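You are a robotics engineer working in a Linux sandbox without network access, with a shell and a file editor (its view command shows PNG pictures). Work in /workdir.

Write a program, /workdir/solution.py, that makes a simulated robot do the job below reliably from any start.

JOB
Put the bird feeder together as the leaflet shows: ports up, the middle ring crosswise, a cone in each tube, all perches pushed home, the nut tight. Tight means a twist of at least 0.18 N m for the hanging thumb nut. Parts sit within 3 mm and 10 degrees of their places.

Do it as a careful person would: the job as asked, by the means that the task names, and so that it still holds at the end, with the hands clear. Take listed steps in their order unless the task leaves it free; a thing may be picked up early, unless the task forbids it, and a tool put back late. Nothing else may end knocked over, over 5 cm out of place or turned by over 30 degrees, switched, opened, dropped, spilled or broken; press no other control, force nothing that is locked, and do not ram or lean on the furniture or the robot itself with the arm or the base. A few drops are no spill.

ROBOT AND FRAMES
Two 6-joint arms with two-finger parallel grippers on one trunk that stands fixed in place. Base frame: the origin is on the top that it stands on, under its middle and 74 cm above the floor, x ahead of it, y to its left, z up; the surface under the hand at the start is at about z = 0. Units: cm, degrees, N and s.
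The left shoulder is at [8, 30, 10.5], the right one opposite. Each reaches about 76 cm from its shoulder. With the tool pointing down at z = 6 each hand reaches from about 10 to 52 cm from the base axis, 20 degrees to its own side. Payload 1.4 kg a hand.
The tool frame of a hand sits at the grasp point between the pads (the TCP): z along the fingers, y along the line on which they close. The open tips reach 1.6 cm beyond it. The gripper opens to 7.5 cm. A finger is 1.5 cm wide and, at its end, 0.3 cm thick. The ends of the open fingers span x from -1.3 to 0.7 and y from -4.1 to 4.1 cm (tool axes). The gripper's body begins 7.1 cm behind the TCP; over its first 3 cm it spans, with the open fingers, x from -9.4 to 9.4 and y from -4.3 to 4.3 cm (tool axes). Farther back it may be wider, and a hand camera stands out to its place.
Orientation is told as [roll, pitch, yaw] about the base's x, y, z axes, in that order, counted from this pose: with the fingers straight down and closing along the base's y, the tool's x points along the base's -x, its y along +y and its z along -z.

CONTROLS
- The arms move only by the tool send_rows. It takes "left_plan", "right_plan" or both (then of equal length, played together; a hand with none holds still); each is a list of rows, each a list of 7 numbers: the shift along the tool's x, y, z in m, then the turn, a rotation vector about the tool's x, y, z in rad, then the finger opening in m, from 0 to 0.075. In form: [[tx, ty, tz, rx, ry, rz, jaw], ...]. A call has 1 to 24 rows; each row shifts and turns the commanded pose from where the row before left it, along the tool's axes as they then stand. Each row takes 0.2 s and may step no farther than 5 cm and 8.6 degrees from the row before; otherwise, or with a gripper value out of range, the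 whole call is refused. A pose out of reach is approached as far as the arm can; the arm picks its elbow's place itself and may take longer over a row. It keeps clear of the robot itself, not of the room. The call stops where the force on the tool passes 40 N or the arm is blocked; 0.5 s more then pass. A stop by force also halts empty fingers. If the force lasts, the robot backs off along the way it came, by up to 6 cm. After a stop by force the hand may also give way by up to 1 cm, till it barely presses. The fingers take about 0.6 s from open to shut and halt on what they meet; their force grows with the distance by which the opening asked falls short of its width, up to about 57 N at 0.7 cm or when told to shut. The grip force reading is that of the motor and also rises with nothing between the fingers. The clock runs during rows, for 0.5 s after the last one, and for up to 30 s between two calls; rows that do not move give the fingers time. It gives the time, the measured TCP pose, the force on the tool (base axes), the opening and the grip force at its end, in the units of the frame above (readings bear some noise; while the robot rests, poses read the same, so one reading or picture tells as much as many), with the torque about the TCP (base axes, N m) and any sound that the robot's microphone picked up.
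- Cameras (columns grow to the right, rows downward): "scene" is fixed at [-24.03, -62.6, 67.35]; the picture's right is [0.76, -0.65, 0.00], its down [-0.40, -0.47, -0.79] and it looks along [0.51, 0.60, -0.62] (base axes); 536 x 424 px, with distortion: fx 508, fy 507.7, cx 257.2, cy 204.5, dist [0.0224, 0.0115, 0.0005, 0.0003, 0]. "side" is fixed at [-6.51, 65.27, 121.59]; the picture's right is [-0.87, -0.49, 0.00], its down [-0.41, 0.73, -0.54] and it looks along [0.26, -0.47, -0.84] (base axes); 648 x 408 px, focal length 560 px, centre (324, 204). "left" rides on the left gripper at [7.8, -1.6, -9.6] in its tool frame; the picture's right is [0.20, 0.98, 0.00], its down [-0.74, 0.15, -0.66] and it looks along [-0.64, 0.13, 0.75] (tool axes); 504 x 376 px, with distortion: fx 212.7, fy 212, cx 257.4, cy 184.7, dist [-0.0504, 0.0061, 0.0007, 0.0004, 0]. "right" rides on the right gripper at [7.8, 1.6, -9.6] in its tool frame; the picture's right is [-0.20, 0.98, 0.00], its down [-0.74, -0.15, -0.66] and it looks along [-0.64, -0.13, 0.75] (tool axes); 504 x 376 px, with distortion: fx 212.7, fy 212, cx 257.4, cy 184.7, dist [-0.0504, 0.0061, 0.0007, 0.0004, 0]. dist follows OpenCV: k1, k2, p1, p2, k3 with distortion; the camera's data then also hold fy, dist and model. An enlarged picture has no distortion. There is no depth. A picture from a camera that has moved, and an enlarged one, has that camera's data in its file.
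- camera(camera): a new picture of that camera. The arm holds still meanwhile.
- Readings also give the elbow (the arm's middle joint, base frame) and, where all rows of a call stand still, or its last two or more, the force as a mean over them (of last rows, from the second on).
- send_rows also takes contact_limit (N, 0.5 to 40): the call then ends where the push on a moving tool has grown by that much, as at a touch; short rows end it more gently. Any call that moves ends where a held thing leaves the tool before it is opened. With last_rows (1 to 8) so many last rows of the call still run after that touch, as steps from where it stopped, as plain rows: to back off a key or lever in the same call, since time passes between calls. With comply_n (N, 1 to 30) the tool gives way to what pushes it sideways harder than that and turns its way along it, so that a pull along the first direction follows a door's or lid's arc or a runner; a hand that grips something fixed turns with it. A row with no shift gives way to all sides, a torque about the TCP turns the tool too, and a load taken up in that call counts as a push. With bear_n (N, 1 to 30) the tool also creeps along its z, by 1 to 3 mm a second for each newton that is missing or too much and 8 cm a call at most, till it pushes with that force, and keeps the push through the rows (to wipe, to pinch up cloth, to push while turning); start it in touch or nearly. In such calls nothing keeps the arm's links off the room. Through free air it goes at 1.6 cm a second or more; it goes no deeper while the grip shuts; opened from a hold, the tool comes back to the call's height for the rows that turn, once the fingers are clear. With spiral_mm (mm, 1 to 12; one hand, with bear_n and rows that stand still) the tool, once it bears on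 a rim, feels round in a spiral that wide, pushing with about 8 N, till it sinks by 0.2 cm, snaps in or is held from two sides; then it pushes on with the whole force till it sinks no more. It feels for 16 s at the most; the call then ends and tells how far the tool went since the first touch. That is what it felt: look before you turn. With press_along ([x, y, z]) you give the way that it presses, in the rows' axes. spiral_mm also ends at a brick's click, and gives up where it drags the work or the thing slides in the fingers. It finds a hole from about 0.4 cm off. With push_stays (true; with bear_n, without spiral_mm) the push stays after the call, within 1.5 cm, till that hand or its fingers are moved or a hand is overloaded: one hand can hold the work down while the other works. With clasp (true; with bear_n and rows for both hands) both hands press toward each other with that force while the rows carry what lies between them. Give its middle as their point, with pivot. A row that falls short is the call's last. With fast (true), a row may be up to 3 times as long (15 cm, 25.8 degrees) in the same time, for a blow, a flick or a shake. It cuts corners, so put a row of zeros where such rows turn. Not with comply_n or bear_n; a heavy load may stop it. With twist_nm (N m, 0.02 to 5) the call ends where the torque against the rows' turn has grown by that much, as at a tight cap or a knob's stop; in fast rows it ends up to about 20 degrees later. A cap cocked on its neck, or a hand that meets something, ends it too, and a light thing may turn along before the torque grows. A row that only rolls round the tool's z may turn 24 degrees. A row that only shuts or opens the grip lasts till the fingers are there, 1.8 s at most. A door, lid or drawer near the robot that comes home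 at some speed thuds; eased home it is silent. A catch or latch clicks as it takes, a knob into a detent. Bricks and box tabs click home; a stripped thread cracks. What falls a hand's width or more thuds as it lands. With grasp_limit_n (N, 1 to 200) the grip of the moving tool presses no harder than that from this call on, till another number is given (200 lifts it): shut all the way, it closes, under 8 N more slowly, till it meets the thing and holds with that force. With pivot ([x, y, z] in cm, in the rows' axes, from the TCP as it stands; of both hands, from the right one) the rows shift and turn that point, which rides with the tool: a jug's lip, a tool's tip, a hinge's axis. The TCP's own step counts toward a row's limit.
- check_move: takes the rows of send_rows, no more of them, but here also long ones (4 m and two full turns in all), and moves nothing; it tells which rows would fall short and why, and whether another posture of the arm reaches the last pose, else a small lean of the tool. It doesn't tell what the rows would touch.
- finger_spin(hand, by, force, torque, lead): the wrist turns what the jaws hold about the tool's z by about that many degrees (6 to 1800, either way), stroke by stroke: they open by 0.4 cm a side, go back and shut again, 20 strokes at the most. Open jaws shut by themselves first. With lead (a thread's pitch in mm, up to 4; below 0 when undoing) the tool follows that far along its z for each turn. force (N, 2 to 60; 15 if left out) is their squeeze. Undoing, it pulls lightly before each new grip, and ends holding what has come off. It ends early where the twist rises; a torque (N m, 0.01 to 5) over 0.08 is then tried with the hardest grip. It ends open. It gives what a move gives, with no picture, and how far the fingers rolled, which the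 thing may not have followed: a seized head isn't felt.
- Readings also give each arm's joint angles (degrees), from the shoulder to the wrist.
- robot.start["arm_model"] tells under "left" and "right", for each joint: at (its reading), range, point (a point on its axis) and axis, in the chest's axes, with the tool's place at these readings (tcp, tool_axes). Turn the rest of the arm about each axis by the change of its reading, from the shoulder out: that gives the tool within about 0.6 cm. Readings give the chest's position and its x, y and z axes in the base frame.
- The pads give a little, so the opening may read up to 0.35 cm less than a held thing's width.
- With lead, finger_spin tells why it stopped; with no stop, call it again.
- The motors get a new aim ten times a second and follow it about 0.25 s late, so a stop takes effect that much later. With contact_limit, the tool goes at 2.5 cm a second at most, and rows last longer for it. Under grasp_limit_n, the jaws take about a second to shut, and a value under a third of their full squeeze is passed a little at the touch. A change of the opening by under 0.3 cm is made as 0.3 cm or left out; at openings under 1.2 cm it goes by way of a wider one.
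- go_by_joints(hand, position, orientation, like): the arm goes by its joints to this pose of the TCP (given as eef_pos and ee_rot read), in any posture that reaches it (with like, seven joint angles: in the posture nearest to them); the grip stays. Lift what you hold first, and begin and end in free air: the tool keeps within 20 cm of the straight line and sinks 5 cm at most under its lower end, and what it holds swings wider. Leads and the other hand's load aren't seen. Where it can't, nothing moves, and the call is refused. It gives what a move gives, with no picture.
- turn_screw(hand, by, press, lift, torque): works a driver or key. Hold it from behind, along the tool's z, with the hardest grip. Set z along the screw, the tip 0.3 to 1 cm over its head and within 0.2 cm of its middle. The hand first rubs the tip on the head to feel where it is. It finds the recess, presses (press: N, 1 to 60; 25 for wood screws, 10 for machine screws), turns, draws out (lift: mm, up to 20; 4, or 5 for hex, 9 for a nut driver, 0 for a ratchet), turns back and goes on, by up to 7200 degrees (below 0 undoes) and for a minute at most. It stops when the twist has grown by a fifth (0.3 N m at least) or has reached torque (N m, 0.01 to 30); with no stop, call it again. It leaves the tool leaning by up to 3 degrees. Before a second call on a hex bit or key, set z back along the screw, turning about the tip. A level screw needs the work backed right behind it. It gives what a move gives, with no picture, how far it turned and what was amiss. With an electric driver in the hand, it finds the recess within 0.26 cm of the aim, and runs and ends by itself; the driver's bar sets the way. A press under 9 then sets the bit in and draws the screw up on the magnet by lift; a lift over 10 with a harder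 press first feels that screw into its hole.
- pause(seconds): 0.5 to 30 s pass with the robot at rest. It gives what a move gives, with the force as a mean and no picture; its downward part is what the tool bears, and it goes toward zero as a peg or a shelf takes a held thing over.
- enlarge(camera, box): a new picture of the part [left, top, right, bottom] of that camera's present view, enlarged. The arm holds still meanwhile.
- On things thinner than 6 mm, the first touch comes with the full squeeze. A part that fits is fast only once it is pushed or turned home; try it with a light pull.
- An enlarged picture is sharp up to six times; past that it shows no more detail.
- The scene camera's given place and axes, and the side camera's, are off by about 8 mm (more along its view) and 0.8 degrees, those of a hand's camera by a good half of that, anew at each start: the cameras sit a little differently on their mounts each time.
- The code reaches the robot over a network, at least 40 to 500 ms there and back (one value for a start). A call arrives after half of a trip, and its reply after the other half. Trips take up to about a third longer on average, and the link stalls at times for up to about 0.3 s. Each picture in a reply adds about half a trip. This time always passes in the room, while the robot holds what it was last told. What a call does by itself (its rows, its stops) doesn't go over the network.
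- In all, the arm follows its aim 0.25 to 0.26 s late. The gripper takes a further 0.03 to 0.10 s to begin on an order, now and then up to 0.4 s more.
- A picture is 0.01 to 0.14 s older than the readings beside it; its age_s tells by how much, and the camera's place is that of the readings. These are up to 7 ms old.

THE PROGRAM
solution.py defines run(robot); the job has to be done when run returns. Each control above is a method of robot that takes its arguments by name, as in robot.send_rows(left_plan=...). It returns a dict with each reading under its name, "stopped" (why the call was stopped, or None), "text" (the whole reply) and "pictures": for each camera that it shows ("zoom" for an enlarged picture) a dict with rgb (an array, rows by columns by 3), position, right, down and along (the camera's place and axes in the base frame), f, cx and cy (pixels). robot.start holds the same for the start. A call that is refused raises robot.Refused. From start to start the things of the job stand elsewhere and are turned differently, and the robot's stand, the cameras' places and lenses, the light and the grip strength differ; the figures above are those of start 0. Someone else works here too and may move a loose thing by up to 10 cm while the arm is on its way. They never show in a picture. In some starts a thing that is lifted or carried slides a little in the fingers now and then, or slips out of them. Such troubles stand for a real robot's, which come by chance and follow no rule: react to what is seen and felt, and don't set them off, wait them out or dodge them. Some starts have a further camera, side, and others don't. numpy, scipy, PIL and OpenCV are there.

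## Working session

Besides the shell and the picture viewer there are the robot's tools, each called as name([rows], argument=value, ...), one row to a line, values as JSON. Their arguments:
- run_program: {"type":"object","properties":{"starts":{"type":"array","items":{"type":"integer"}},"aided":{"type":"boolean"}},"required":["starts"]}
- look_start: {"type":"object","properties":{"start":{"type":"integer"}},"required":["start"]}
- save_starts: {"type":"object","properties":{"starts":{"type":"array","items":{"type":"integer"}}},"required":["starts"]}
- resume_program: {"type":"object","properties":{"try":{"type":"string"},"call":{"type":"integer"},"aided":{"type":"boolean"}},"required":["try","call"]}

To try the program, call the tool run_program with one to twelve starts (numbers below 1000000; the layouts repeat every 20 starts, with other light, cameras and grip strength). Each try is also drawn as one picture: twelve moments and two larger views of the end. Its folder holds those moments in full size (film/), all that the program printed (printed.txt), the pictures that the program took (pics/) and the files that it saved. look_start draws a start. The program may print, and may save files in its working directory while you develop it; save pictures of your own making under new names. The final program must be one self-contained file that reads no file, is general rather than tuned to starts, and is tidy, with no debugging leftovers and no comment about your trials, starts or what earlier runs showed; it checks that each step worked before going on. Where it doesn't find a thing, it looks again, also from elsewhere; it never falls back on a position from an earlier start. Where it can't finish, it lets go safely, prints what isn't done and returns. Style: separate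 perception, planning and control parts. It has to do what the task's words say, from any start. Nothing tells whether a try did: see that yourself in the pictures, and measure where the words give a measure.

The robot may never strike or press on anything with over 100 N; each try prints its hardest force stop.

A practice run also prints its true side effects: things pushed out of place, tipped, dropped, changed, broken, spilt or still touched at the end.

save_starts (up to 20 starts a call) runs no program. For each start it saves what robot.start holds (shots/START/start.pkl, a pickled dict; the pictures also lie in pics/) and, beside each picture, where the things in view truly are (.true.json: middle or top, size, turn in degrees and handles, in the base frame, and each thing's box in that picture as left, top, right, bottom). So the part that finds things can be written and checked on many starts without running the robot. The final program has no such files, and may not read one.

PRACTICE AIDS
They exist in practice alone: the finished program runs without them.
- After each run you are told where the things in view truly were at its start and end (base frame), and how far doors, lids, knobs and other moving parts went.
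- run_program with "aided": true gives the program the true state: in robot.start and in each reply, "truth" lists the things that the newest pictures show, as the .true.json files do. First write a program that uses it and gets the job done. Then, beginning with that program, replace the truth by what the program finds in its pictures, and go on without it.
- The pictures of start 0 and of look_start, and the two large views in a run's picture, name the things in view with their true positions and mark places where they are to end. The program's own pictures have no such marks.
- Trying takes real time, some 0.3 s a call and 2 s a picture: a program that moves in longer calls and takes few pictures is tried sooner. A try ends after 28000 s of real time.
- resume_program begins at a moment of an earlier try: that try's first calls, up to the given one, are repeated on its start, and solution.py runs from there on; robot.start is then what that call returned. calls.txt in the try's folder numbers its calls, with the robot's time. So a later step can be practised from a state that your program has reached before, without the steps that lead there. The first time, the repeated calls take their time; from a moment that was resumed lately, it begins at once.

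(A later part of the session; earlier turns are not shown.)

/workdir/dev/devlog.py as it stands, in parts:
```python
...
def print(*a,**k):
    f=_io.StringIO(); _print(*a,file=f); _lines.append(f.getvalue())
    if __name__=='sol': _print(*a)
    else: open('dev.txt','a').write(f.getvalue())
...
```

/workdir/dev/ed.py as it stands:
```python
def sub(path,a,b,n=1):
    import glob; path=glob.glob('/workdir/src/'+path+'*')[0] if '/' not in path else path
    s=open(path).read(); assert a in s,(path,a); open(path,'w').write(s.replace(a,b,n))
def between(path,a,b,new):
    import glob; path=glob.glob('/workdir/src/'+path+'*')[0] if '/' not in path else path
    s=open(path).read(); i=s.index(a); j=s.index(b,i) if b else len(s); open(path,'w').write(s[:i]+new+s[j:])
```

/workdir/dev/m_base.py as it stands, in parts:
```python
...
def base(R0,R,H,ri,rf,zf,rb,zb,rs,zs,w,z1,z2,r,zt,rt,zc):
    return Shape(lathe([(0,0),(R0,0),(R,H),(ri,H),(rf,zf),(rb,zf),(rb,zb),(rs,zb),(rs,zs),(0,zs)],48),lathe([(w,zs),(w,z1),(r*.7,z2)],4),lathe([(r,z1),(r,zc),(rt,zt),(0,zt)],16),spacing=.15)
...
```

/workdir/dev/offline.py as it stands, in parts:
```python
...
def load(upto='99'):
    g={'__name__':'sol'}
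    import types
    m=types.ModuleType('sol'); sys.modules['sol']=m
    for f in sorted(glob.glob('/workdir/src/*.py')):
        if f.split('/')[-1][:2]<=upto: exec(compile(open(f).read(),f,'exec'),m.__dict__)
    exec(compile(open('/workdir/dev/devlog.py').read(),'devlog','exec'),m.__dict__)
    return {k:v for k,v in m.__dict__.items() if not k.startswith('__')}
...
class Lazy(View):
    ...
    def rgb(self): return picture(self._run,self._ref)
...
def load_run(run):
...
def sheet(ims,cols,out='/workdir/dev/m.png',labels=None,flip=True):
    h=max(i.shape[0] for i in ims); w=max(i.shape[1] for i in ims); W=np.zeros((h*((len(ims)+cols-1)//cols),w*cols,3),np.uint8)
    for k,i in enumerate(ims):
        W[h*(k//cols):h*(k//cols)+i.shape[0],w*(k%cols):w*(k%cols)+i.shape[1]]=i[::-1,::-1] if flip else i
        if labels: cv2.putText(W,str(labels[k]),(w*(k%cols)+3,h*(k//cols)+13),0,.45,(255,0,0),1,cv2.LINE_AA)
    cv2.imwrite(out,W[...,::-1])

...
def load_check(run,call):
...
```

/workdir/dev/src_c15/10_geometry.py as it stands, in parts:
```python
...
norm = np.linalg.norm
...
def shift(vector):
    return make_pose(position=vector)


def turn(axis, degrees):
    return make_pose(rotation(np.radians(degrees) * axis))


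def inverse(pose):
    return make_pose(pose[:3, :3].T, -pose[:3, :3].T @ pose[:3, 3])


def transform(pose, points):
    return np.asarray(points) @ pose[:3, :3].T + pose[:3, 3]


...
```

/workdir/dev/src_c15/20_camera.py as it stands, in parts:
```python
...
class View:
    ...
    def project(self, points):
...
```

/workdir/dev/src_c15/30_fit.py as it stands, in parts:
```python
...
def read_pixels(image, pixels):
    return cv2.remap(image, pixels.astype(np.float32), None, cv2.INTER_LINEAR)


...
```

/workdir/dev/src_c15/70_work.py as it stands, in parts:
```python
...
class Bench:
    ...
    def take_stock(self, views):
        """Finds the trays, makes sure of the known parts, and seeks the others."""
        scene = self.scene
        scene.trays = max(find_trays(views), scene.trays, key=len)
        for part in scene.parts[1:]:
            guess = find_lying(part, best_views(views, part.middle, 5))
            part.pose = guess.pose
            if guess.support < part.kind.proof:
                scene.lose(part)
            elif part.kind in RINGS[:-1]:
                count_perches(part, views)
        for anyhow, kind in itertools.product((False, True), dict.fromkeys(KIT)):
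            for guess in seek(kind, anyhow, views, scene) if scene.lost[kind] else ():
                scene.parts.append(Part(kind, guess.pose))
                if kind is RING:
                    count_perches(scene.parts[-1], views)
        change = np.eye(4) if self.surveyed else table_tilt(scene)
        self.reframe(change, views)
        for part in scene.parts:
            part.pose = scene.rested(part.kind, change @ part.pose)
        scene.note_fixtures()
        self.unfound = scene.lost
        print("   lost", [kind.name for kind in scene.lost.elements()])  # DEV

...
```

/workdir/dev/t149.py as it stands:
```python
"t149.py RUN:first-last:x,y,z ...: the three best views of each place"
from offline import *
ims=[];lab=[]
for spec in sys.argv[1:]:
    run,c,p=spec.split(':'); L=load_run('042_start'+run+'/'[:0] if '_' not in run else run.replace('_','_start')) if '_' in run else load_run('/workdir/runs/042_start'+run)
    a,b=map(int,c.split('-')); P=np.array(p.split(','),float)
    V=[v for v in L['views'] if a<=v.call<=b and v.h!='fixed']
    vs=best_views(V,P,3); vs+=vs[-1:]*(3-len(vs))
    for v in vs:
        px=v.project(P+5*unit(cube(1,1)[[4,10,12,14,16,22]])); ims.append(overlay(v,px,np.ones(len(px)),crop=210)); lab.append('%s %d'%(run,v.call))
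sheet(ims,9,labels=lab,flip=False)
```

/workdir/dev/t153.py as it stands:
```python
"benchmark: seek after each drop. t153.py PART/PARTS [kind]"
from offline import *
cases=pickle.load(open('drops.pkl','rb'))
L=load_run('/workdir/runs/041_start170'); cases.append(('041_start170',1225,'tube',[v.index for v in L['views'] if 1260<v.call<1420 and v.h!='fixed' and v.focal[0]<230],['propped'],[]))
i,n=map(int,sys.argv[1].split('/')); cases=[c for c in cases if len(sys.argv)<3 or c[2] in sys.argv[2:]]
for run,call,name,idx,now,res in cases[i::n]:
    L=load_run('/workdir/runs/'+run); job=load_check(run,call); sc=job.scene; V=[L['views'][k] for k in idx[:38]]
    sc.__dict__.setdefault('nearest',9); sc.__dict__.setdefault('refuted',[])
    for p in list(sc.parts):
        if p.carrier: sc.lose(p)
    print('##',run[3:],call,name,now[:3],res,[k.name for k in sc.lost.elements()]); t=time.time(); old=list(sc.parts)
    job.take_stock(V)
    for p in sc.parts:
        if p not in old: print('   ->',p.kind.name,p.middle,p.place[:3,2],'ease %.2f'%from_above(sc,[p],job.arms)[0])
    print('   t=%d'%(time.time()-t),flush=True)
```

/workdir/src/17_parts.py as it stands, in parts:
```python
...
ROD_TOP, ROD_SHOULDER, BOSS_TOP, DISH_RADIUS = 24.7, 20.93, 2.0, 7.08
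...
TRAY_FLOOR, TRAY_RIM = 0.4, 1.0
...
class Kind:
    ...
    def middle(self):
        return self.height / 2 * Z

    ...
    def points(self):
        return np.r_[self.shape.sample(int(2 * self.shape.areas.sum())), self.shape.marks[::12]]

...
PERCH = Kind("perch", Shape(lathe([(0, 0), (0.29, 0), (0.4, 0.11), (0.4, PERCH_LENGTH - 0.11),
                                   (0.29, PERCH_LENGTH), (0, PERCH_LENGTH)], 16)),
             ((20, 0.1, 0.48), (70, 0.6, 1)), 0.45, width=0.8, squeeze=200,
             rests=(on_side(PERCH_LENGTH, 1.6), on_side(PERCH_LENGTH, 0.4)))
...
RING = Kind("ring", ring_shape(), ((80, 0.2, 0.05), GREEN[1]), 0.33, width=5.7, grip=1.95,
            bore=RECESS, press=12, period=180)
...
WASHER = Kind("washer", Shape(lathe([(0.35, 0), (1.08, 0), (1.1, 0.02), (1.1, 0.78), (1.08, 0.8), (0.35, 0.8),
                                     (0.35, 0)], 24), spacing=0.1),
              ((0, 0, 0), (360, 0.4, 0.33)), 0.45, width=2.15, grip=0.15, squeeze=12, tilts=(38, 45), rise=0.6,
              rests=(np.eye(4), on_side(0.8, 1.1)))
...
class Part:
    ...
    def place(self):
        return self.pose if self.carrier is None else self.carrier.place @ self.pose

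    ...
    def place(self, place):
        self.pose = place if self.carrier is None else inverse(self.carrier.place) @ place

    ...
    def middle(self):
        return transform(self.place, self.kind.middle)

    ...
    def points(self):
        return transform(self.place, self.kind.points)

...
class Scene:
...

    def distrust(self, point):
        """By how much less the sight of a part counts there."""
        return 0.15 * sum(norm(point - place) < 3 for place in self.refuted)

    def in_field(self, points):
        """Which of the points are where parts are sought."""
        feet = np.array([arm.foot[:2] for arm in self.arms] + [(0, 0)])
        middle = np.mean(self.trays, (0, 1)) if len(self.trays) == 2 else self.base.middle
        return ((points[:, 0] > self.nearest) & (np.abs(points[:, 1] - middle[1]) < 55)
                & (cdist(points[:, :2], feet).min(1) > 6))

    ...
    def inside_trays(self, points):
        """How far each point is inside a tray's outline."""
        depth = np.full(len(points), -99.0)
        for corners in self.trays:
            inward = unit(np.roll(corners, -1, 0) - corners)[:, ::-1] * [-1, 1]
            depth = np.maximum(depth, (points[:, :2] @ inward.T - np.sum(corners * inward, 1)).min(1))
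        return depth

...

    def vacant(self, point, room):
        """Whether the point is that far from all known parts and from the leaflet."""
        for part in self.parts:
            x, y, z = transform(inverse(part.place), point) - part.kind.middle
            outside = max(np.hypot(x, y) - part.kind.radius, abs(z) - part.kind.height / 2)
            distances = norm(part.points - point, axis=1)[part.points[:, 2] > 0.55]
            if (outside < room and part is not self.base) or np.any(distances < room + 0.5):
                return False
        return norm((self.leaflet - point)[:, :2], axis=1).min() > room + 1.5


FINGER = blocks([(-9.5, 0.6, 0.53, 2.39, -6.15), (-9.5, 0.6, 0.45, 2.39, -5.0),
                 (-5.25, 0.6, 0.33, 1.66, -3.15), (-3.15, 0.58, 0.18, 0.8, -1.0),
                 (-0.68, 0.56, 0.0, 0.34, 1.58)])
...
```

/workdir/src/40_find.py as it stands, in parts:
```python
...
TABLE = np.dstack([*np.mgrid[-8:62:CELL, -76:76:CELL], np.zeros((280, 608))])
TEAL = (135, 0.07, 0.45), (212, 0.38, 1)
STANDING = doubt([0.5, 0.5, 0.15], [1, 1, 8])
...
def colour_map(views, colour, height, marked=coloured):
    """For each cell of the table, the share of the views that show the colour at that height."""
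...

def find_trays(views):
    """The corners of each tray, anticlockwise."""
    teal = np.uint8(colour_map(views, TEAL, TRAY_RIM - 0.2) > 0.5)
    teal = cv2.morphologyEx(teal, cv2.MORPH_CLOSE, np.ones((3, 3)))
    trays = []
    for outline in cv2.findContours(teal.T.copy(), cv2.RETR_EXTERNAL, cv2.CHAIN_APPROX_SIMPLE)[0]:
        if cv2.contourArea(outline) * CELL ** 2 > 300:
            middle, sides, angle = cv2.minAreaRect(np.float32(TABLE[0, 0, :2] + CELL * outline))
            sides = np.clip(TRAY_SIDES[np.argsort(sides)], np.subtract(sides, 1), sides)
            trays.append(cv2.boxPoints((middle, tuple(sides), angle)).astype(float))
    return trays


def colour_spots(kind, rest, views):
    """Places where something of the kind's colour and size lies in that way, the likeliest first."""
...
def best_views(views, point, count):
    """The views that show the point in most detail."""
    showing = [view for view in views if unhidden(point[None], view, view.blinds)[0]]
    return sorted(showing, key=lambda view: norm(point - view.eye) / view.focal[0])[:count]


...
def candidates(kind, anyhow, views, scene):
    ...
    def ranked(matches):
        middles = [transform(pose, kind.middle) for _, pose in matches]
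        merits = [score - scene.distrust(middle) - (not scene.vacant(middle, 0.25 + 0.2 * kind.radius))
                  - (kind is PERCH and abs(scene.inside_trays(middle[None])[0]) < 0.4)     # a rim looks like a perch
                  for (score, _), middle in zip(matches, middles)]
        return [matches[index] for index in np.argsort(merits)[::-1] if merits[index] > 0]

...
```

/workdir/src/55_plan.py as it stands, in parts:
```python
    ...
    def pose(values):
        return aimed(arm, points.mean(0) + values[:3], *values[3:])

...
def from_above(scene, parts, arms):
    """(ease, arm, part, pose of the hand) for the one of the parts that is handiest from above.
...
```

```bash
cd /workdir/dev; cat > t154.py <<'E'
from offline import *
ims=[];lab=[]
for run in ('042_start3','040_start166'):
    L=load_run('/workdir/runs/'+run); V=[v for v in L['views'] if v.call<170 and v.h!='fixed' and v.focal[0]<230][2:]
    kind=RING if run[-2:]=='t3' else WASHER
    share=colour_map(V,kind.colour,TRAY_FLOOR+kind.middle[2]); ims.append(np.uint8(255*np.dstack([share]*3))); lab.append(run)
    print(colour_spots(kind,kind.rests[0],V)[:8,:2].tolist())
    P=np.array([27,36,1.]) if kind is RING else np.array([28,-30,1.])
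    for v in best_views(V,P,2): ims.append(v.rgb[::-1,::-1]); lab.append(v.call)
    for v in best_views(V,P,6):
        px=v.project(np.array([[22,30,.4],[32,31,.4],[27.4,38.2,2.]])); print(v.h,read_pixels(v.hsv,px[None])[0].round(2).tolist())
sheet(ims,3,labels=lab)
E
python3 t154.py; sed -n 65,96p ../src/20_camera.py; grep -m3 "seek washer" ../runs/040_start166/dev.txt
```

```text
[[39.0, 36.0], [18.75, 35.25], [29.0, 35.5]]
left [[191.42999267578125, 0.17000000178813934, 0.3400000035762787], [190.1699981689453, 0.2199999988079071, 0.41999998688697815], [190.10000610351562, 0.20999999344348907, 0.44999998807907104]]
left [[184.89999389648438, 0.18000000715255737, 0.5], [221.49000549316406, 0.07999999821186066, 0.20000000298023224], [185.5, 0.23999999463558197, 0.3700000047683716]]
left [[188.4600067138672, 0.1899999976158142, 0.5], [189.67999267578125, 0.20999999344348907, 0.4699999988079071], [175.80999755859375, 0.3199999928474426, 0.27000001072883606]]
left [[186.83999633789062, 0.18000000715255737, 0.5], [189.8300018310547, 0.20000000298023224, 0.47999998927116394], [173.75, 0.20999999344348907, 0.4399999976158142]]
left [[183.67999267578125, 0.1899999976158142, 0.4699999988079071], [186.07000732421875, 0.20000000298023224, 0.46000000834465027], [164.63999938964844, 0.4300000071525574, 0.20000000298023224]]
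left [[186.72000122070312, 0.1899999976158142, 0.5199999809265137], [188.9600067138672, 0.20000000298023224, 0.5199999809265137], [165.14999389648438, 0.28999999165534973, 0.3499999940395355]]

    @cached_property
    def hsv(self):
        balanced = np.float32(np.minimum(self.rgb * self.gain / 255, 1))
        return cv2.cvtColor(cv2.GaussianBlur(balanced, (0, 0), 1), cv2.COLOR_RGB2HSV)

    @property
    def finger_colour(self):
        return self.rgb[cv2.dilate(self.free, np.ones((15, 15))) == 0].mean(0)

    @cached_property
    def free(self):
        """1 for each pixel that the camera's own fingers leave free, else 0."""
        free = np.ones(self.rgb.shape[:2], np.float32)
        for shape, pose in self.blinds[:2]:
            for corners in self.project(transform(pose, shape.faces)):
                cv2.fillConvexPoly(free, np.int32(corners), 0)
        return cv2.erode(free, np.ones((5, 5)))

    @cached_property
    def edges(self):
        """Each pixel's colour gradient, as its size times (cos, sin) of twice its direction."""
        smooth = cv2.GaussianBlur(np.float32(self.rgb + 8.0) ** 0.7, (0, 0), 1.0)
        smooth = smooth @ np.float32([[0.6, 0.6, 0.6], [1.4, -1.4, 0], [0.8, 0.8, -1.6]]).T
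        right, down = cv2.Scharr(smooth, -1, 1, 0), cv2.Scharr(smooth, -1, 0, 1)
        doubled = np.dstack([np.sum(right ** 2 - down ** 2, 2), 2 * np.sum(right * down, 2)])
        return doubled / np.sqrt(norm(doubled, axis=2, keepdims=True) + 1e-6)

    @cached_property
    def grain(self):
        """The strength of edges that are mere noise."""
        return max(2.5 * np.percentile(norm(self.edges[::3, ::3], axis=2), 20), 5)
  seek washer 0.39/0.57(20.1 -49.8 0.41) 0.30/0.17(21.8 -63.1 0.42) 0.27/0.18(35.5 -58.6 0.32)
  seek washer 0.39/0.57(20.1 -49.8 0.41) 0.30/0.17(21.8 -63.1 0.42) 0.27/0.18(35.5 -58.6 0.32)
  seek washer 0.75/0.72(20.2 -50.0 0.37) 0.30/0.00(10.6 74.9 0.40) 0.25/0.02(19.9 -62.3 0.33)Traceback (most recent call last):
  File "/workdir/dev/t154.py", line 6, in <module>
    share=colour_map(V,kind.colour,TRAY_FLOOR+kind.middle[2]); ims.append(np.uint8(255*np.dstack([share]*3))); lab.append(run)
  File "/workdir/src/40_find.py", line 34, in colour_map
    weight = read_pixels(view.free, pixels) * (-rays @ view.pose[:3, 2] > 1)
                         ^^^^^^^^^
    val = self.func(instance)
  File "/workdir/src/20_camera.py", line 78, in free
    free = np.ones(self.rgb.shape[:2], np.float32)
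                   ^^^^^^^^
    val = self.func(instance)
  File "/workdir/dev/offline.py", line 17, in rgb
    def rgb(self): return picture(self._run,self._ref)
                          ~~~~~~~^^^^^^^^^^^^^^^^^^^^^
  File "/workdir/dev/offline.py", line 14, in picture
    return cv2.imdecode(np.fromfile(run+'/views.bin',np.uint8,ref[1],offset=ref[0]) if isinstance(ref,tuple) else ref,1)
                        ~~~~~~~~~~~^^^^^^^^^^^^^^^^^^^^^^^^^^^^^^^^^^^^^^^^^^^^^^^^
FileNotFoundError: [Errno 2] No such file or directory: '/workdir/runs/040_start166/views.bin'
```

View /workdir/dev/m.png

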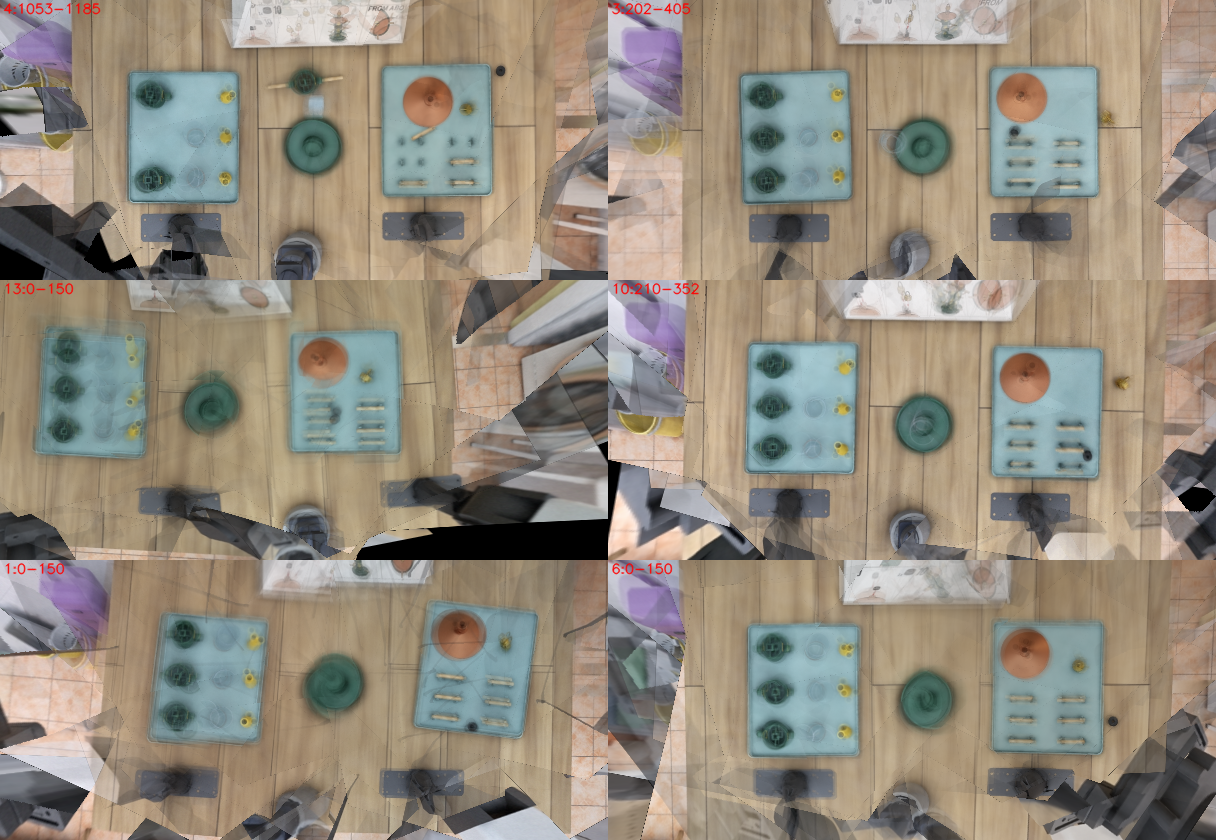

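```bash
cd /workdir/dev; cat > t155.py <<'E'
from offline import *
for d in sorted(glob.glob('/workdir/runs/04[012]*')):
    L=pickle.load(open(d+'/log.pkl','rb')); c=min(L['checks']); sc=load_check(d.split('/')[-1],c).scene if d[-7:]!='_start1' else None
    if sc: print(d[-8:],[(t.mean(0).round(1).tolist(),norm(t-np.roll(t,1,0),axis=1)[:2].round(1).tolist()) for t in sc.trays])
L=load_run('/workdir/runs/042_start3'); ims=[]
V=[v for v in L['views'] if v.call<170 and v.h!='fixed' and v.focal[0]<230][2:]
for col in (TEAL,((135,.07,.38),(212,.38,1))): ims.append(np.uint8(255*np.dstack([colour_map(V,col,.8)]*3)))
sheet(ims,2)
E
python3 t155.py; grep -n "gain" ../src/*.py | grep -v gains
```

```text
start155 [([29.2, 27.7], [26.6, 31.6]), ([28.5, -33.4], [26.6, 31.6])]
start156 [([33.5, 28.2], [26.6, 31.6]), ([33.1, -33.0], [31.6, 26.6])]
start157 [([31.5, 24.2], [31.6, 26.6]), ([35.5, -42.6], [31.6, 26.6])]
start158 [([30.2, 27.4], [26.6, 31.6]), ([29.0, -33.8], [26.6, 31.6])]
start159 [([28.2, 29.0], [26.6, 31.6]), ([28.4, -32.8], [26.6, 31.6])]
start160 [([33.7, 29.1], [31.6, 26.6]), ([35.2, -32.6], [31.6, 26.6])]
start161 [([32.8, 23.8], [26.6, 31.6]), ([35.7, -42.9], [26.6, 31.6])]
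start162 [([28.4, 24.1], [31.6, 26.6]), ([29.0, -38.5], [31.6, 26.6])]
start163 [([29.0, 28.0], [26.6, 31.6]), ([28.3, -34.1], [26.6, 31.6])]
start164 [([27.4, 30.4], [30.8, 26.6]), ([29.0, -33.0], [26.6, 31.6])]
start165 [([29.9, 28.8], [31.6, 26.6]), ([32.3, -32.4], [31.6, 26.6])]
start166 [([27.4, 27.2], [31.6, 26.6]), ([28.0, -34.0], [31.6, 26.6])]
start167 []
start168 [([29.8, 27.5], [26.6, 31.6]), ([30.1, -38.3], [26.6, 31.6])]
start169 [([31.5, 23.6], [26.6, 31.6]), ([33.0, -41.3], [26.6, 31.6])]
start170 [([30.5, 27.1], [26.6, 31.6]), ([28.6, -34.2], [26.6, 31.6])]
start171 [([33.8, 24.5], [31.6, 26.6]), ([33.9, -41.1], [31.6, 26.6])]
start172 [([32.8, 23.5], [26.6, 31.6]), ([34.1, -38.9], [26.6, 31.2])]
start173 [([32.0, 51.9], [26.6, 31.6]), ([32.5, -11.6], [26.6, 31.6])]
start174 [([30.9, 26.7], [26.6, 31.6]), ([31.5, -38.0], [31.6, 26.6])]
start175 [([29.4, 27.5], [26.6, 31.6]), ([29.0, -33.8], [26.6, 31.6])]
start176 [([35.2, 27.2], [31.6, 26.6]), ([35.1, -34.2], [26.6, 31.6])]
start177 [([31.2, 24.9], [31.6, 26.6]), ([34.9, -41.8], [31.6, 26.6])]
start178 [([30.8, 26.7], [26.6, 31.6]), ([29.0, -34.5], [26.6, 31.6])]
2_start0 [([33.9, 28.0], [31.6, 26.6]), ([33.2, -33.8], [26.6, 31.6])]
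_start10 [([29.8, 27.6], [26.6, 31.6]), ([28.6, -33.7], [26.6, 31.6])]
_start12 [([32.1, 24.2], [26.6, 31.6]), ([32.7, -38.3], [26.6, 31.6])]
_start13 [([31.6, 52.1], [26.0, 31.6]), ([32.0, -11.1], [26.6, 31.6])]
_start14 [([31.1, 27.2], [26.6, 31.6]), ([29.1, -37.1], [26.6, 31.6])]
_start19 [([28.5, 28.8], [26.6, 31.6]), ([28.7, -33.3], [26.6, 31.5])]
2_start2 [([30.3, 22.8], [31.6, 26.6]), ([31.6, -39.8], [26.6, 31.6])]
2_start3 [([27.9, 26.2], [30.4, 20.3]), ([28.7, -33.2], [26.6, 31.6])]
2_start4 [([27.5, 29.9], [31.6, 26.6]), ([29.1, -33.4], [31.6, 26.6])]
2_start6 [([27.6, 28.1], [31.6, 26.6]), ([29.4, -33.3], [31.6, 26.6])]
2_start9 [([31.0, 24.7], [31.6, 26.6]), ([32.8, -40.4], [26.6, 31.6])]
../src/20_camera.py:29:        self.gain = np.ones(3)          # undoes the camera's colour cast
../src/20_camera.py:68:        balanced = np.float32(np.minimum(self.rgb * self.gain / 255, 1))
../src/30_fit.py:38:    gain = np.sum((view.project(points + 0.01 * across) - pixels) * normals, 1) / 0.01
../src/30_fit.py:39:    return points, pixels, normals, across * gain[:, None]
../src/60_arm.py:146:        view.gain = FINGER_GREY / np.median(self.greys, axis=0)
../src/60_arm.py:172:        """Finds the commanded pose again after a stop on the way through these aims."""
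../src/60_arm.py:226:        """Goes straight to a pose in free air, and again while it ends too far off."""
../src/70_work.py:189:        """Looks all over the table again, after a miss also beside the robot, and stands up any tumbled ring."""
../src/80_job.py:107:        """Pushes a started perch in, and again harder while it is seen to stand out too far."""
../src/80_job.py:418:        """Does a step; after trouble it frees the hands, finds the base anew and does the step again."""
```

View /workdir/dev/m.png

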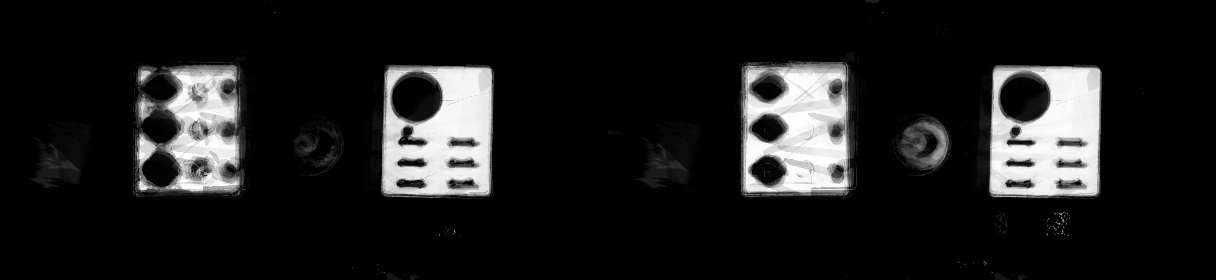

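```bash
cd /workdir/dev; cat > e41.py <<'E'
from ed import *
sub('40','TEAL = (135, 0.07, 0.45)','TEAL = (135, 0.07, 0.39)')
sub('40','''def find_trays(views):
    """The corners of each tray, anticlockwise."""
    teal = np.uint8(colour_map(views, TEAL, TRAY_RIM - 0.2) > 0.5)
''','''def find_trays(views, base):
    """The corners of each tray, anticlockwise."""
    off_base = norm(TABLE - base.place[:3, 3], axis=2) > DISH_RADIUS + 0.5
    teal = np.uint8(colour_map(views, TEAL, TRAY_RIM - 0.2) * off_base > 0.5)
''')
sub('70','''max(find_trays(views), scene.trays, key=len)''','''max(find_trays(views, scene.base), scene.trays, key=len)''')
between('17','    def distrust','    def in_field','''    def distrust(self, point):
        """By how much less the sight of a part counts there: where one was refuted, or on a tray's rim."""
        on_rim = abs(self.inside_trays(point[None])[0]) < 0.5
        return 0.15 * (on_rim + sum(norm(point - place) < 3 for place in self.refuted))

''')
between('17','    def vacant','FINGER = ','''    def vacant(self, point, room):
        """Whether the point is that far from all loose parts and from the leaflet, and not within the base."""
        for part in self.parts[1:]:
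            x, y, z = transform(inverse(part.place), point) - part.kind.middle
            outside = max(np.hypot(x, y) - part.kind.radius, abs(z) - part.kind.height / 2)
            if outside < room or norm(part.points - point, axis=1).min() < room + 0.5:
                return False
        solid = self.base.points[self.base.points[:, 2] > 0.55]
        return (norm(solid - point, axis=1).min() > min(room, 0.4) + 0.5
                and norm((self.leaflet - point)[:, :2], axis=1).min() > room + 1.5)


''')
sub('40','''        merits = [score - scene.distrust(middle) - (not scene.vacant(middle, 0.25 + 0.2 * kind.radius))
                  - (kind is PERCH and abs(scene.inside_trays(middle[None])[0]) < 0.4)     # a rim looks like a perch
                  for (score, _), middle in zip(matches, middles)]
''','''        merits = [(score - scene.distrust(middle)) * scene.vacant(middle, 0.25 + 0.35 * kind.radius)
                  for (score, _), middle in zip(matches, middles)]
''')
E
PYTHONPATH=.:$PYTHONPATH python3 e41.py; cat t128.py; cat > t156.py <<'E'
from offline import *
cases=pickle.load(open('drops.pkl','rb'))
for run,call,name,idx,now,res in cases:
    if name not in('washer','tube'): continue
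    L=load_run('/workdir/runs/'+run); job=load_check(run,call); sc=job.scene; V=[L['views'][k] for k in idx[:38]]
    print(run,[(t.mean(0).round(1).tolist(),norm(t-np.roll(t,1,0),axis=1)[:2].round(1).tolist()) for t in find_trays(V,sc.base)],[t.mean(0).round(1).tolist() for t in sc.trays])
    if run=='042_start2':
        p=Part(WASHER,shift((19.25,-9.99,0))@turn(Z,-60)@WASHER.rests[1]); sc.parts.append(p); print(sc.base.middle,from_above(sc,[p],job.arms)[0])
        for y in (-11,-12,-14): p.pose[1,3]=y; print(y,from_above(sc,[p],job.arms)[0])
E
python3 t156.py
```

```text
"whole survey offline with the present calibration, against truth"
from t76 import *
import sol
log=[]; sol.print=lambda *a,**k:log.append(' '.join(map(str,a))); sol.survey_postures=lambda *a,**k:[]
def resid(sc,V):
    T={}
    for v in V:
        for t in v.truth or []: T[tuple(t['centre'])]=t['name']
    T=np.array(list(T)); P=np.array([p.middle for p in sc.parts if p.kind.name in('base','ring','cone','tube','perch')])[:,:2]
    M=T[cdist(P,T[:,:2]).argmin(1),:2]
    for _ in range(3):
        a,b=(P-P.mean(0))@[1,1j],(M-M.mean(0))@[1,1j]; r=np.sum(b*a.conj()); s=abs(r)/np.sum(abs(a)**2); r/=abs(r); e=abs(a*r-b)
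        Q=np.c_[(a*r).real,(a*r).imag]+M.mean(0); M=T[cdist(Q,T[:,:2]).argmin(1),:2]
    return 'rms %.2f max %.2f sc %.3f'%(np.sqrt(np.mean(e**2)),e.max(),s)
def redo(run):
    job,V=survey(run); sc=job.scene; old=resid(sc,V); nut=[p.middle for p in sc.parts if p.kind is NUT]
    sc.parts=sc.parts[:1]; sc.trays=[]; job.surveyed=False
    job.look_round=lambda p:V; job.check_base=job.align_cameras=lambda:None; log.clear()
    job.survey(); lv=[l for l in log if l.startswith('level')][0]
    print(run,'old',old,'| new',resid(sc,V),'lost',[k.name for k in sc.lost.elements()],'nut',[p.middle for p in sc.parts if p.kind is NUT],*[a.motors.drift for a in job.arms],lv[:20],flush=True); sol.DEV.fits=[]
    return job,V
if __name__=='__main__':
  for run in sorted(r.split('/')[-1] for p in sys.argv[1:] for r in glob.glob(f'/workdir/runs/{p}')): redo(run)
042_start0 [([34.0, 28.0], [26.6, 31.6]), ([33.6, -33.6], [31.6, 26.6])] [[33.9, 28.0], [33.4, -33.8]]
042_start1 [([33.7, 22.7], [26.6, 31.6]), ([35.5, -44.0], [26.6, 31.6])] [[33.7, 22.8], [35.5, -44.0]]
042_start1 [([33.7, 22.7], [26.6, 31.6]), ([35.6, -43.9], [26.6, 31.6])] [[33.7, 22.7], [35.5, -44.0]]
042_start10 [([29.8, 27.4], [26.6, 31.6]), ([28.6, -33.7], [26.6, 31.6])] [[29.8, 27.6], [28.6, -33.7]]
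042_start13 [([31.8, 52.5], [26.6, 31.6]), ([31.7, -12.0], [26.6, 31.6])] [[31.8, 52.4], [32.0, -11.0]]
042_start2 [([30.3, 22.8], [31.6, 26.6]), ([31.6, -39.7], [31.6, 26.6])] [[30.5, 22.8], [31.6, -39.8]]
[27.76 -8.92 12.35] 0
-11 0
-12 0
-14 0.19664193245789502
042_start3 [([27.5, 28.8], [31.6, 26.6]), ([28.7, -33.2], [31.6, 26.6])] [[27.9, 26.2], [28.7, -33.2]]
042_start4 [([27.5, 29.9], [31.6, 26.6]), ([29.1, -33.4], [26.6, 31.6])] [[27.5, 29.9], [29.0, -33.4]]
042_start6 [([27.6, 28.0], [31.6, 26.6]), ([29.4, -33.4], [31.6, 26.6])] [[27.6, 28.1], [29.4, -33.3]]
```

```bash
cd /workdir/dev; cat t76.py | head -20; export OMP_NUM_THREADS=1; (python3 t153.py 0/2 > o1.txt 2>&1 & python3 t153.py 1/2 > o2.txt 2>&1; wait); cat o1.txt o2.txt | grep -v "lying\|perch?\|seek\|lost" | cut -c1-170 | tr '\n' ' ' | sed 's/## /\n/g; s/  */ /g'
```

```text
from offline import *
import re
def survey(run):
    c=int(re.search(r'== call (\d+) step1 ',open(f'/workdir/runs/{run}/dev.txt').read()).group(1))
    import os
    f=f'/workdir/runs/{run}/survey.pkl'
    if not os.path.exists(f):
        L=pickle.load(open(f'/workdir/runs/{run}/log.pkl','rb'))
        pickle.dump(dict(views=[v for v in L['views'] if v['call']<=c and v['h']!='fixed' and v['focal'][0]<230],check=L['checks'][c]),open(f,'wb'))
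    L=pickle.load(open(f,'rb')); import io,zlib,base64; G=sys.modules['sol'].__dict__
    class U(pickle.Unpickler):
        def persistent_load(u,k): return None if k=='robot' else G[k]
    job=U(io.BytesIO(zlib.decompress(base64.b64decode(L['check'][1])))).load(); V=[]; [DEV.upgrade(a) for a in job.arms]
    for d in L['views']:
        v=lazy(f'/workdir/runs/{run}',d)
        arm=[a for a in job.arms if a.name==v.hand][0]; arm.locate(v); V.append(v)
    return job,V
def ortho(views,h):
    cells=np.dstack([*np.mgrid[8:58:.125,-60:66:.125],np.full((400,1008),h)]); im=0; W=0
    for v in views:

_start0 199 nut [] ['nut:199:0'] ['nut'] -> nut [ 46.3 -38.09 1.71] [-0.05 1. 0. ] ease 0.34 t=7 
_start1 265 nut [] ['nut:265:0'] ['nut'] -> nut [32.62 4.04 0.8 ] [0. 0. 1.] ease 0.85 t=15 
_start1 683 tube ['clear seed tube [-126.0, 14.9, -71.5] -2.0 90'] [] ['tube'] t=112 
_start12 347 ring ['port ring [27.7, 7.3, 1.6] -155.0 2', 'wooden perch [22.2, 4.8, 0.9] -156.0 62', 'wooden perch [33.3, 9.8, 1.4] 24.0 107'] ['ring:347:0'] ['ring', -> ring [26.69 7.96 1.5 ] [0. 0. 1.] ease 0.29 t=6 
_start13 218 cone ['yellow seed cone [57.8, 49.2, 1.3] 91.0 0'] ['cone:218:0'] ['cone'] -> cone [56.9 48.96 1.3 ] [0. 0. 1.] ease 0.61 t=7 
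_start13 560 tube ['clear seed tube [23.9, 49.7, 2.3] -93.0 0'] ['tube:560:0'] ['tube'] -> tube [22.94 49.55 2.3 ] [0. 0. 1.] ease 0.99 t=14 
_start13 1045 nut [] ['nut:1045:0'] ['nut'] -> nut [ 44.33 -13.76 1.71] [-0.15 -0.99 0. ] ease 0.22 t=7 
_start14 209 nut [] ['nut:209:0'] ['nut'] -> nut [ 34.41 -12.49 0.8 ] [0. 0. 1.] ease 0.85 t=11 
_start19 198 cone ['yellow seed cone [38.7, 17.4, 1.7] -93.0 0'] ['cone:198:0'] ['cone'] -> cone [37.99 17.66 1.7 ] [0. 0. 1.] ease 1.00 t=11 
_start19 560 perch ['wooden perch [21.8, -26.2, 1.7] -87.0 38'] [] ['perch'] -> perch [ 20.63 -25.89 2. ] [-0.05 1. 0. ] ease 0.27 t=9 
_start2 420 perch ['wooden perch [30.5, 19.0, 0.8] 146.0 114'] ['perch:420:0'] ['perch'] -> perch [32.23 18.1 0.8 ] [-0.83 0.56 0. ] ease 0.31 t=8 
_start3 202 tube ['clear seed tube [27.3, 5.1, 2.9] 53.0 147'] [] ['ring', 'ring', 'tube'] -> ring [37.32 36.27 1.9 ] [0. 0. 1.] ease 0.81 -> ring [17.28 35.73 1.9 ] [0. 0. 1.] ease 0.37 -> tube [ 35.19 -49.34 1.9 ] [0. 0. 1.] ease 0.88 t=14 
_start4 690 ring ['wooden perch [41.5, 4.5, 1.9] -138.0 33', 'port ring [37.0, 0.4, 1.5] 42.0 180', 'wooden perch [32.5, -3.6, 2.0] -137.0 73'] ['ring:690:0'] ['ring', -> ring [36.21 1.04 1.5 ] [0. 0. 1.] ease 0.91 t=7 
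_start6 192 perch ['wooden perch [24.8, -33.2, 0.8] -41.0 31'] ['perch:192:0'] ['perch'] -> perch [ 24.79 -33.04 0.8 ] [-0.77 0.63 0. ] ease 0.14 t=7 
_start9 213 cone ['yellow seed cone [45.8, -3.6, 1.3] 83.0 0'] ['cone:213:0'] ['cone'] -> cone [44.94 -2.82 1.3 ] [0. 0. 1.] ease 0.84 t=9 
_start9 583 ring ['clear seed tube [38.9, 19.3, 2.3] -66.0 0', 'port ring [50.4, 17.3, 2.1] -98.0 167'] [] ['ring'] -> tube [37.73 20.12 2.3 ] [0. 0. 1.] ease 0.98 -> ring [49.34 18.19 2.1 ] [-0.27 0.01 -0.96] ease 0.36 t=33 
_start0 408 washer [] [] ['washer'] t=11 
_start1 477 washer [] ['washer:477:0'] ['washer'] -> washer [37.45 17.02 0.8 ] [0. 0. 1.] ease 0.40 t=8 
_start10 210 tube ['clear seed tube [25.8, -1.5, 4.4] 139.0 8'] [] ['tube'] -> tube [ 27.72 -17.62 2.5 ] [0.02 1. 0. ] ease 0.99 t=117 
_start12 552 perch ['wooden perch [31.4, -29.1, 0.8] 1.0 9'] [] ['perch'] -> perch [ 42.22 -21.56 0.4 ] [ 1. -0.02 0. ] ease 0.47 t=15 
_start13 406 perch ['wooden perch [24.9, -11.9, 0.8] -5.0 47'] ['perch:406:0'] ['perch'] -> perch [ 23.29 -11.71 0.8 ] [-0.99 0.11 0. ] ease 0.00 t=8 
_start13 863 ring ['wooden perch [40.7, 33.2, 1.0] 133.0 73', 'wooden perch [48.9, 24.3, 0.9] 132.0 68', 'port ring [44.8, 28.8, 1.5] 133.0 0'] ['ring:863:0'] ['ring', -> ring [43.72 28.58 1.5 ] [0. 0. 1.] ease 0.89 t=8 
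_start13 1261 perch ['wooden perch [31.0, 6.4, 0.4] -112.0 42'] [] ['perch'] -> perch [29.54 6.5 0.4 ] [0.39 0.92 0. ] ease 0.30 t=12 
_start14 397 perch ['wooden perch [19.5, -42.3, 0.8] -79.0 74'] [] ['perch'] -> perch [ 18.65 -42.3 0.8 ] [ 0.18 -0.98 0. ] ease 0.00 t=12 
_start19 375 ring ['port ring [32.0, 19.5, 1.9] 68.0 0', 'yellow seed cone [24.6, 19.2, 1.7] -87.0 0'] ['ring:375:0'] ['ring'] -> ring [31.35 19.84 1.9 ] [0. 0. 1.] ease 0.72 -> cone [23.97 19.57 1.7 ] [0. 0. 1.] ease 0.99 t=15 
_start2 219 perch ['wooden perch [33.1, 20.1, 0.8] 46.0 114'] ['perch:219:0'] ['perch'] -> perch [34.83 19.15 0.8 ] [0.68 0.73 0. ] ease 0.00 t=8 
_start2 603 washer [] [] ['washer'] -> washer [19.25 -9.99 1.1 ] [ 0.49 -0.87 0. ] ease 0.00 t=13 
_start4 189 perch ['wooden perch [29.0, -30.0, 0.8] 118.0 81'] ['perch:189:0'] ['perch'] -> perch [ 28.59 -29.73 0.8 ] [-0.47 0.88 0. ] ease 0.06 t=7 
_start4 1053 tube ['clear seed tube [36.3, -3.8, 2.5] -1.0 90'] [] ['tube'] -> tube [35.63 -3.15 2.5 ] [-0.03 -1. 0. ] ease 0.00 t=100 
_start6 379 washer ['copper hood [37.9, -28.0, 2.2] -90.0 0'] [] ['washer'] -> washer [ 30.15 -45.26 0.8 ] [0. 0. 1.] ease 0.18 t=6 
_start9 395 perch ['wooden perch [26.7, 17.2, 0.8] 61.0 169'] ['perch:395:0'] ['perch'] -> perch [25.51 17.94 0.8 ] [0.47 0.88 0. ] ease 0.20 t=7 
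_start170 1225 tube ['propped'] [] ['tube'] -> tube [16.15 35.47 3.33] [ 0.95 -0.07 -0.31] ease 0.10 t=101 
```

```bash
cd /workdir/dev; grep -h -A6 "start12 552\|start3 202\|start10 210\|start0 408" o1.txt o2.txt | grep -v lying | cut -c1-200; grep -h "seek perch\|seek tube" o1.txt o2.txt | cut -c1-160; python3 t149.py 3:203-386:35.2,-48.8,2 12:553-691:30.4,-28.6,1 12:553-691:42.2,-21.6,1 10:231-348:27.7,-17.6,2 2:240-357:34.8,19.1,1 13:407-520:23.3,-11.7,1
```

```text
## _start3 202 tube ['clear seed tube [27.3, 5.1, 2.9] 53.0 147'] [] ['ring', 'ring', 'tube']
--
## _start0 408 washer [] [] ['washer']
   perch? 0.02 0.0
   perch? 0.02 0.41
   perch? 0.06 0.0
--
## _start10 210 tube ['clear seed tube [25.8, -1.5, 4.4] 139.0 8'] [] ['tube']
   perch? 0.08 0.0
   perch? 0.04 0.42
   perch? 0.0 0.0
--
## _start12 552 perch ['wooden perch [31.4, -29.1, 0.8] 1.0 9'] [] ['perch']
   perch? 0.03 0.01
   perch? 0.02 0.34
   perch? 0.08 0.0
  seek tube 0.18/1.00(38.7 -60.1 2.06; 1.00) 0.15/1.00(25.0 -48.8 2.25; 1.00) 0.15/1.00(25.8 -35.8 2.40; 1.00)
  seek tube 0.26/0.99(12.3 -64.6 2.28; 0.49) 0.23/1.00(16.1 -48.4 2.15; -0.01) -0.10/0.00(9.4 35.6 3.10; 0.00)
  seek tube 0.51/1.00(22.9 49.6 2.12; 1.00) 0.19/1.00(18.9 63.6 1.89; 1.00) 0.16/1.00(26.2 -6.1 2.29; 1.00)
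  seek perch 0.66/0.73(20.6 -25.9 2.15; 0.08)
  seek perch 0.84/0.76(32.2 18.1 0.82; -0.01) 0.23/0.19(13.7 33.1 0.22; 0.00)
  seek tube 0.40/1.00(35.2 -48.8 2.26; 1.00) 0.26/1.00(39.8 -48.8 2.25; 1.00) 0.18/1.00(14.8 -21.6 2.31; 1.00)
  seek perch 0.75/0.71(24.8 -33.0 0.72; -0.01)
  seek tube 0.50/1.00(37.7 20.1 2.26; 1.00) 0.44/1.00(49.0 18.2 2.21; 1.00) 0.20/1.00(17.8 35.6 1.90; 1.00)
  seek tube 0.23/1.00(15.9 15.7 2.05; 1.00) 0.16/1.00(37.5 -19.6 2.25; 1.00) 0.11/1.00(31.0 -22.5 2.44; 1.00)
  seek tube 0.35/1.00(27.7 -18.2 2.74; -0.07) 0.27/1.00(15.4 16.8 2.05; 0.01) 0.27/1.00(28.5 -22.0 2.94; -0.05)
  seek perch 0.43/0.11(43.1 -52.2 0.24; -0.00)
  seek perch 0.69/0.97(42.2 -21.6 0.07; 0.01) 0.67/0.97(36.3 -21.5 0.09; 0.00) 0.46/0.09(43.0 -52.2 0.16; -0.02)
  seek perch 0.87/0.85(23.3 -11.7 0.86; 0.00)
  seek perch 
  seek perch 0.74/0.99(29.5 6.5 0.10; -0.04) 0.45/0.86(44.9 35.6 0.29; 0.02) 0.36/1.00(29.6 7.5 1.25; 0.51)
  seek perch 0.41/0.32(12.8 -31.3 0.24; -0.00)
  seek perch 0.63/0.64(18.6 -42.3 1.09; -0.01) 0.56/0.74(32.3 10.1 0.09; -0.01) 0.39/0.89(32.0 9.7 1.34; -0.01)
  seek perch 0.77/0.65(34.8 19.2 0.90; -0.00) 0.21/0.12(14.1 33.0 0.41; 0.00)
  seek perch 0.79/0.71(28.6 -29.7 0.87; 0.01) 0.34/0.05(11.2 34.3 0.22; -0.01) 0.25/0.03(11.3 22.7 0.25; -0.01)
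  seek tube 0.24/1.00(15.8 -44.7 2.17; 1.00) 0.20/1.00(18.4 -39.4 2.24; 1.00) 0.17/1.00(15.1 -22.3 2.26; 1.00)
  seek tube 0.57/1.00(35.6 -3.1 2.65; -0.01) 0.27/1.00(11.2 -40.3 2.39; 0.02) 0.21/1.00(30.9 -18.3 2.68; 0.03)
  seek perch 0.85/0.85(25.5 17.9 0.86; -0.00) 0.35/0.57(17.1 -53.1 0.39; 0.01)
  seek tube 0.24/1.00(16.3 35.5 2.13; 1.00) 0.19/1.00(16.6 15.2 1.96; 1.00) 0.17/1.00(48.4 23.8 2.35; 1.00)
  seek tube 0.37/1.00(16.2 35.5 3.33; -0.31) 0.18/1.00(24.4 0.4 3.36; 0.05) 0.16/1.00(24.0 -18.9 2.85; 0.01)
```

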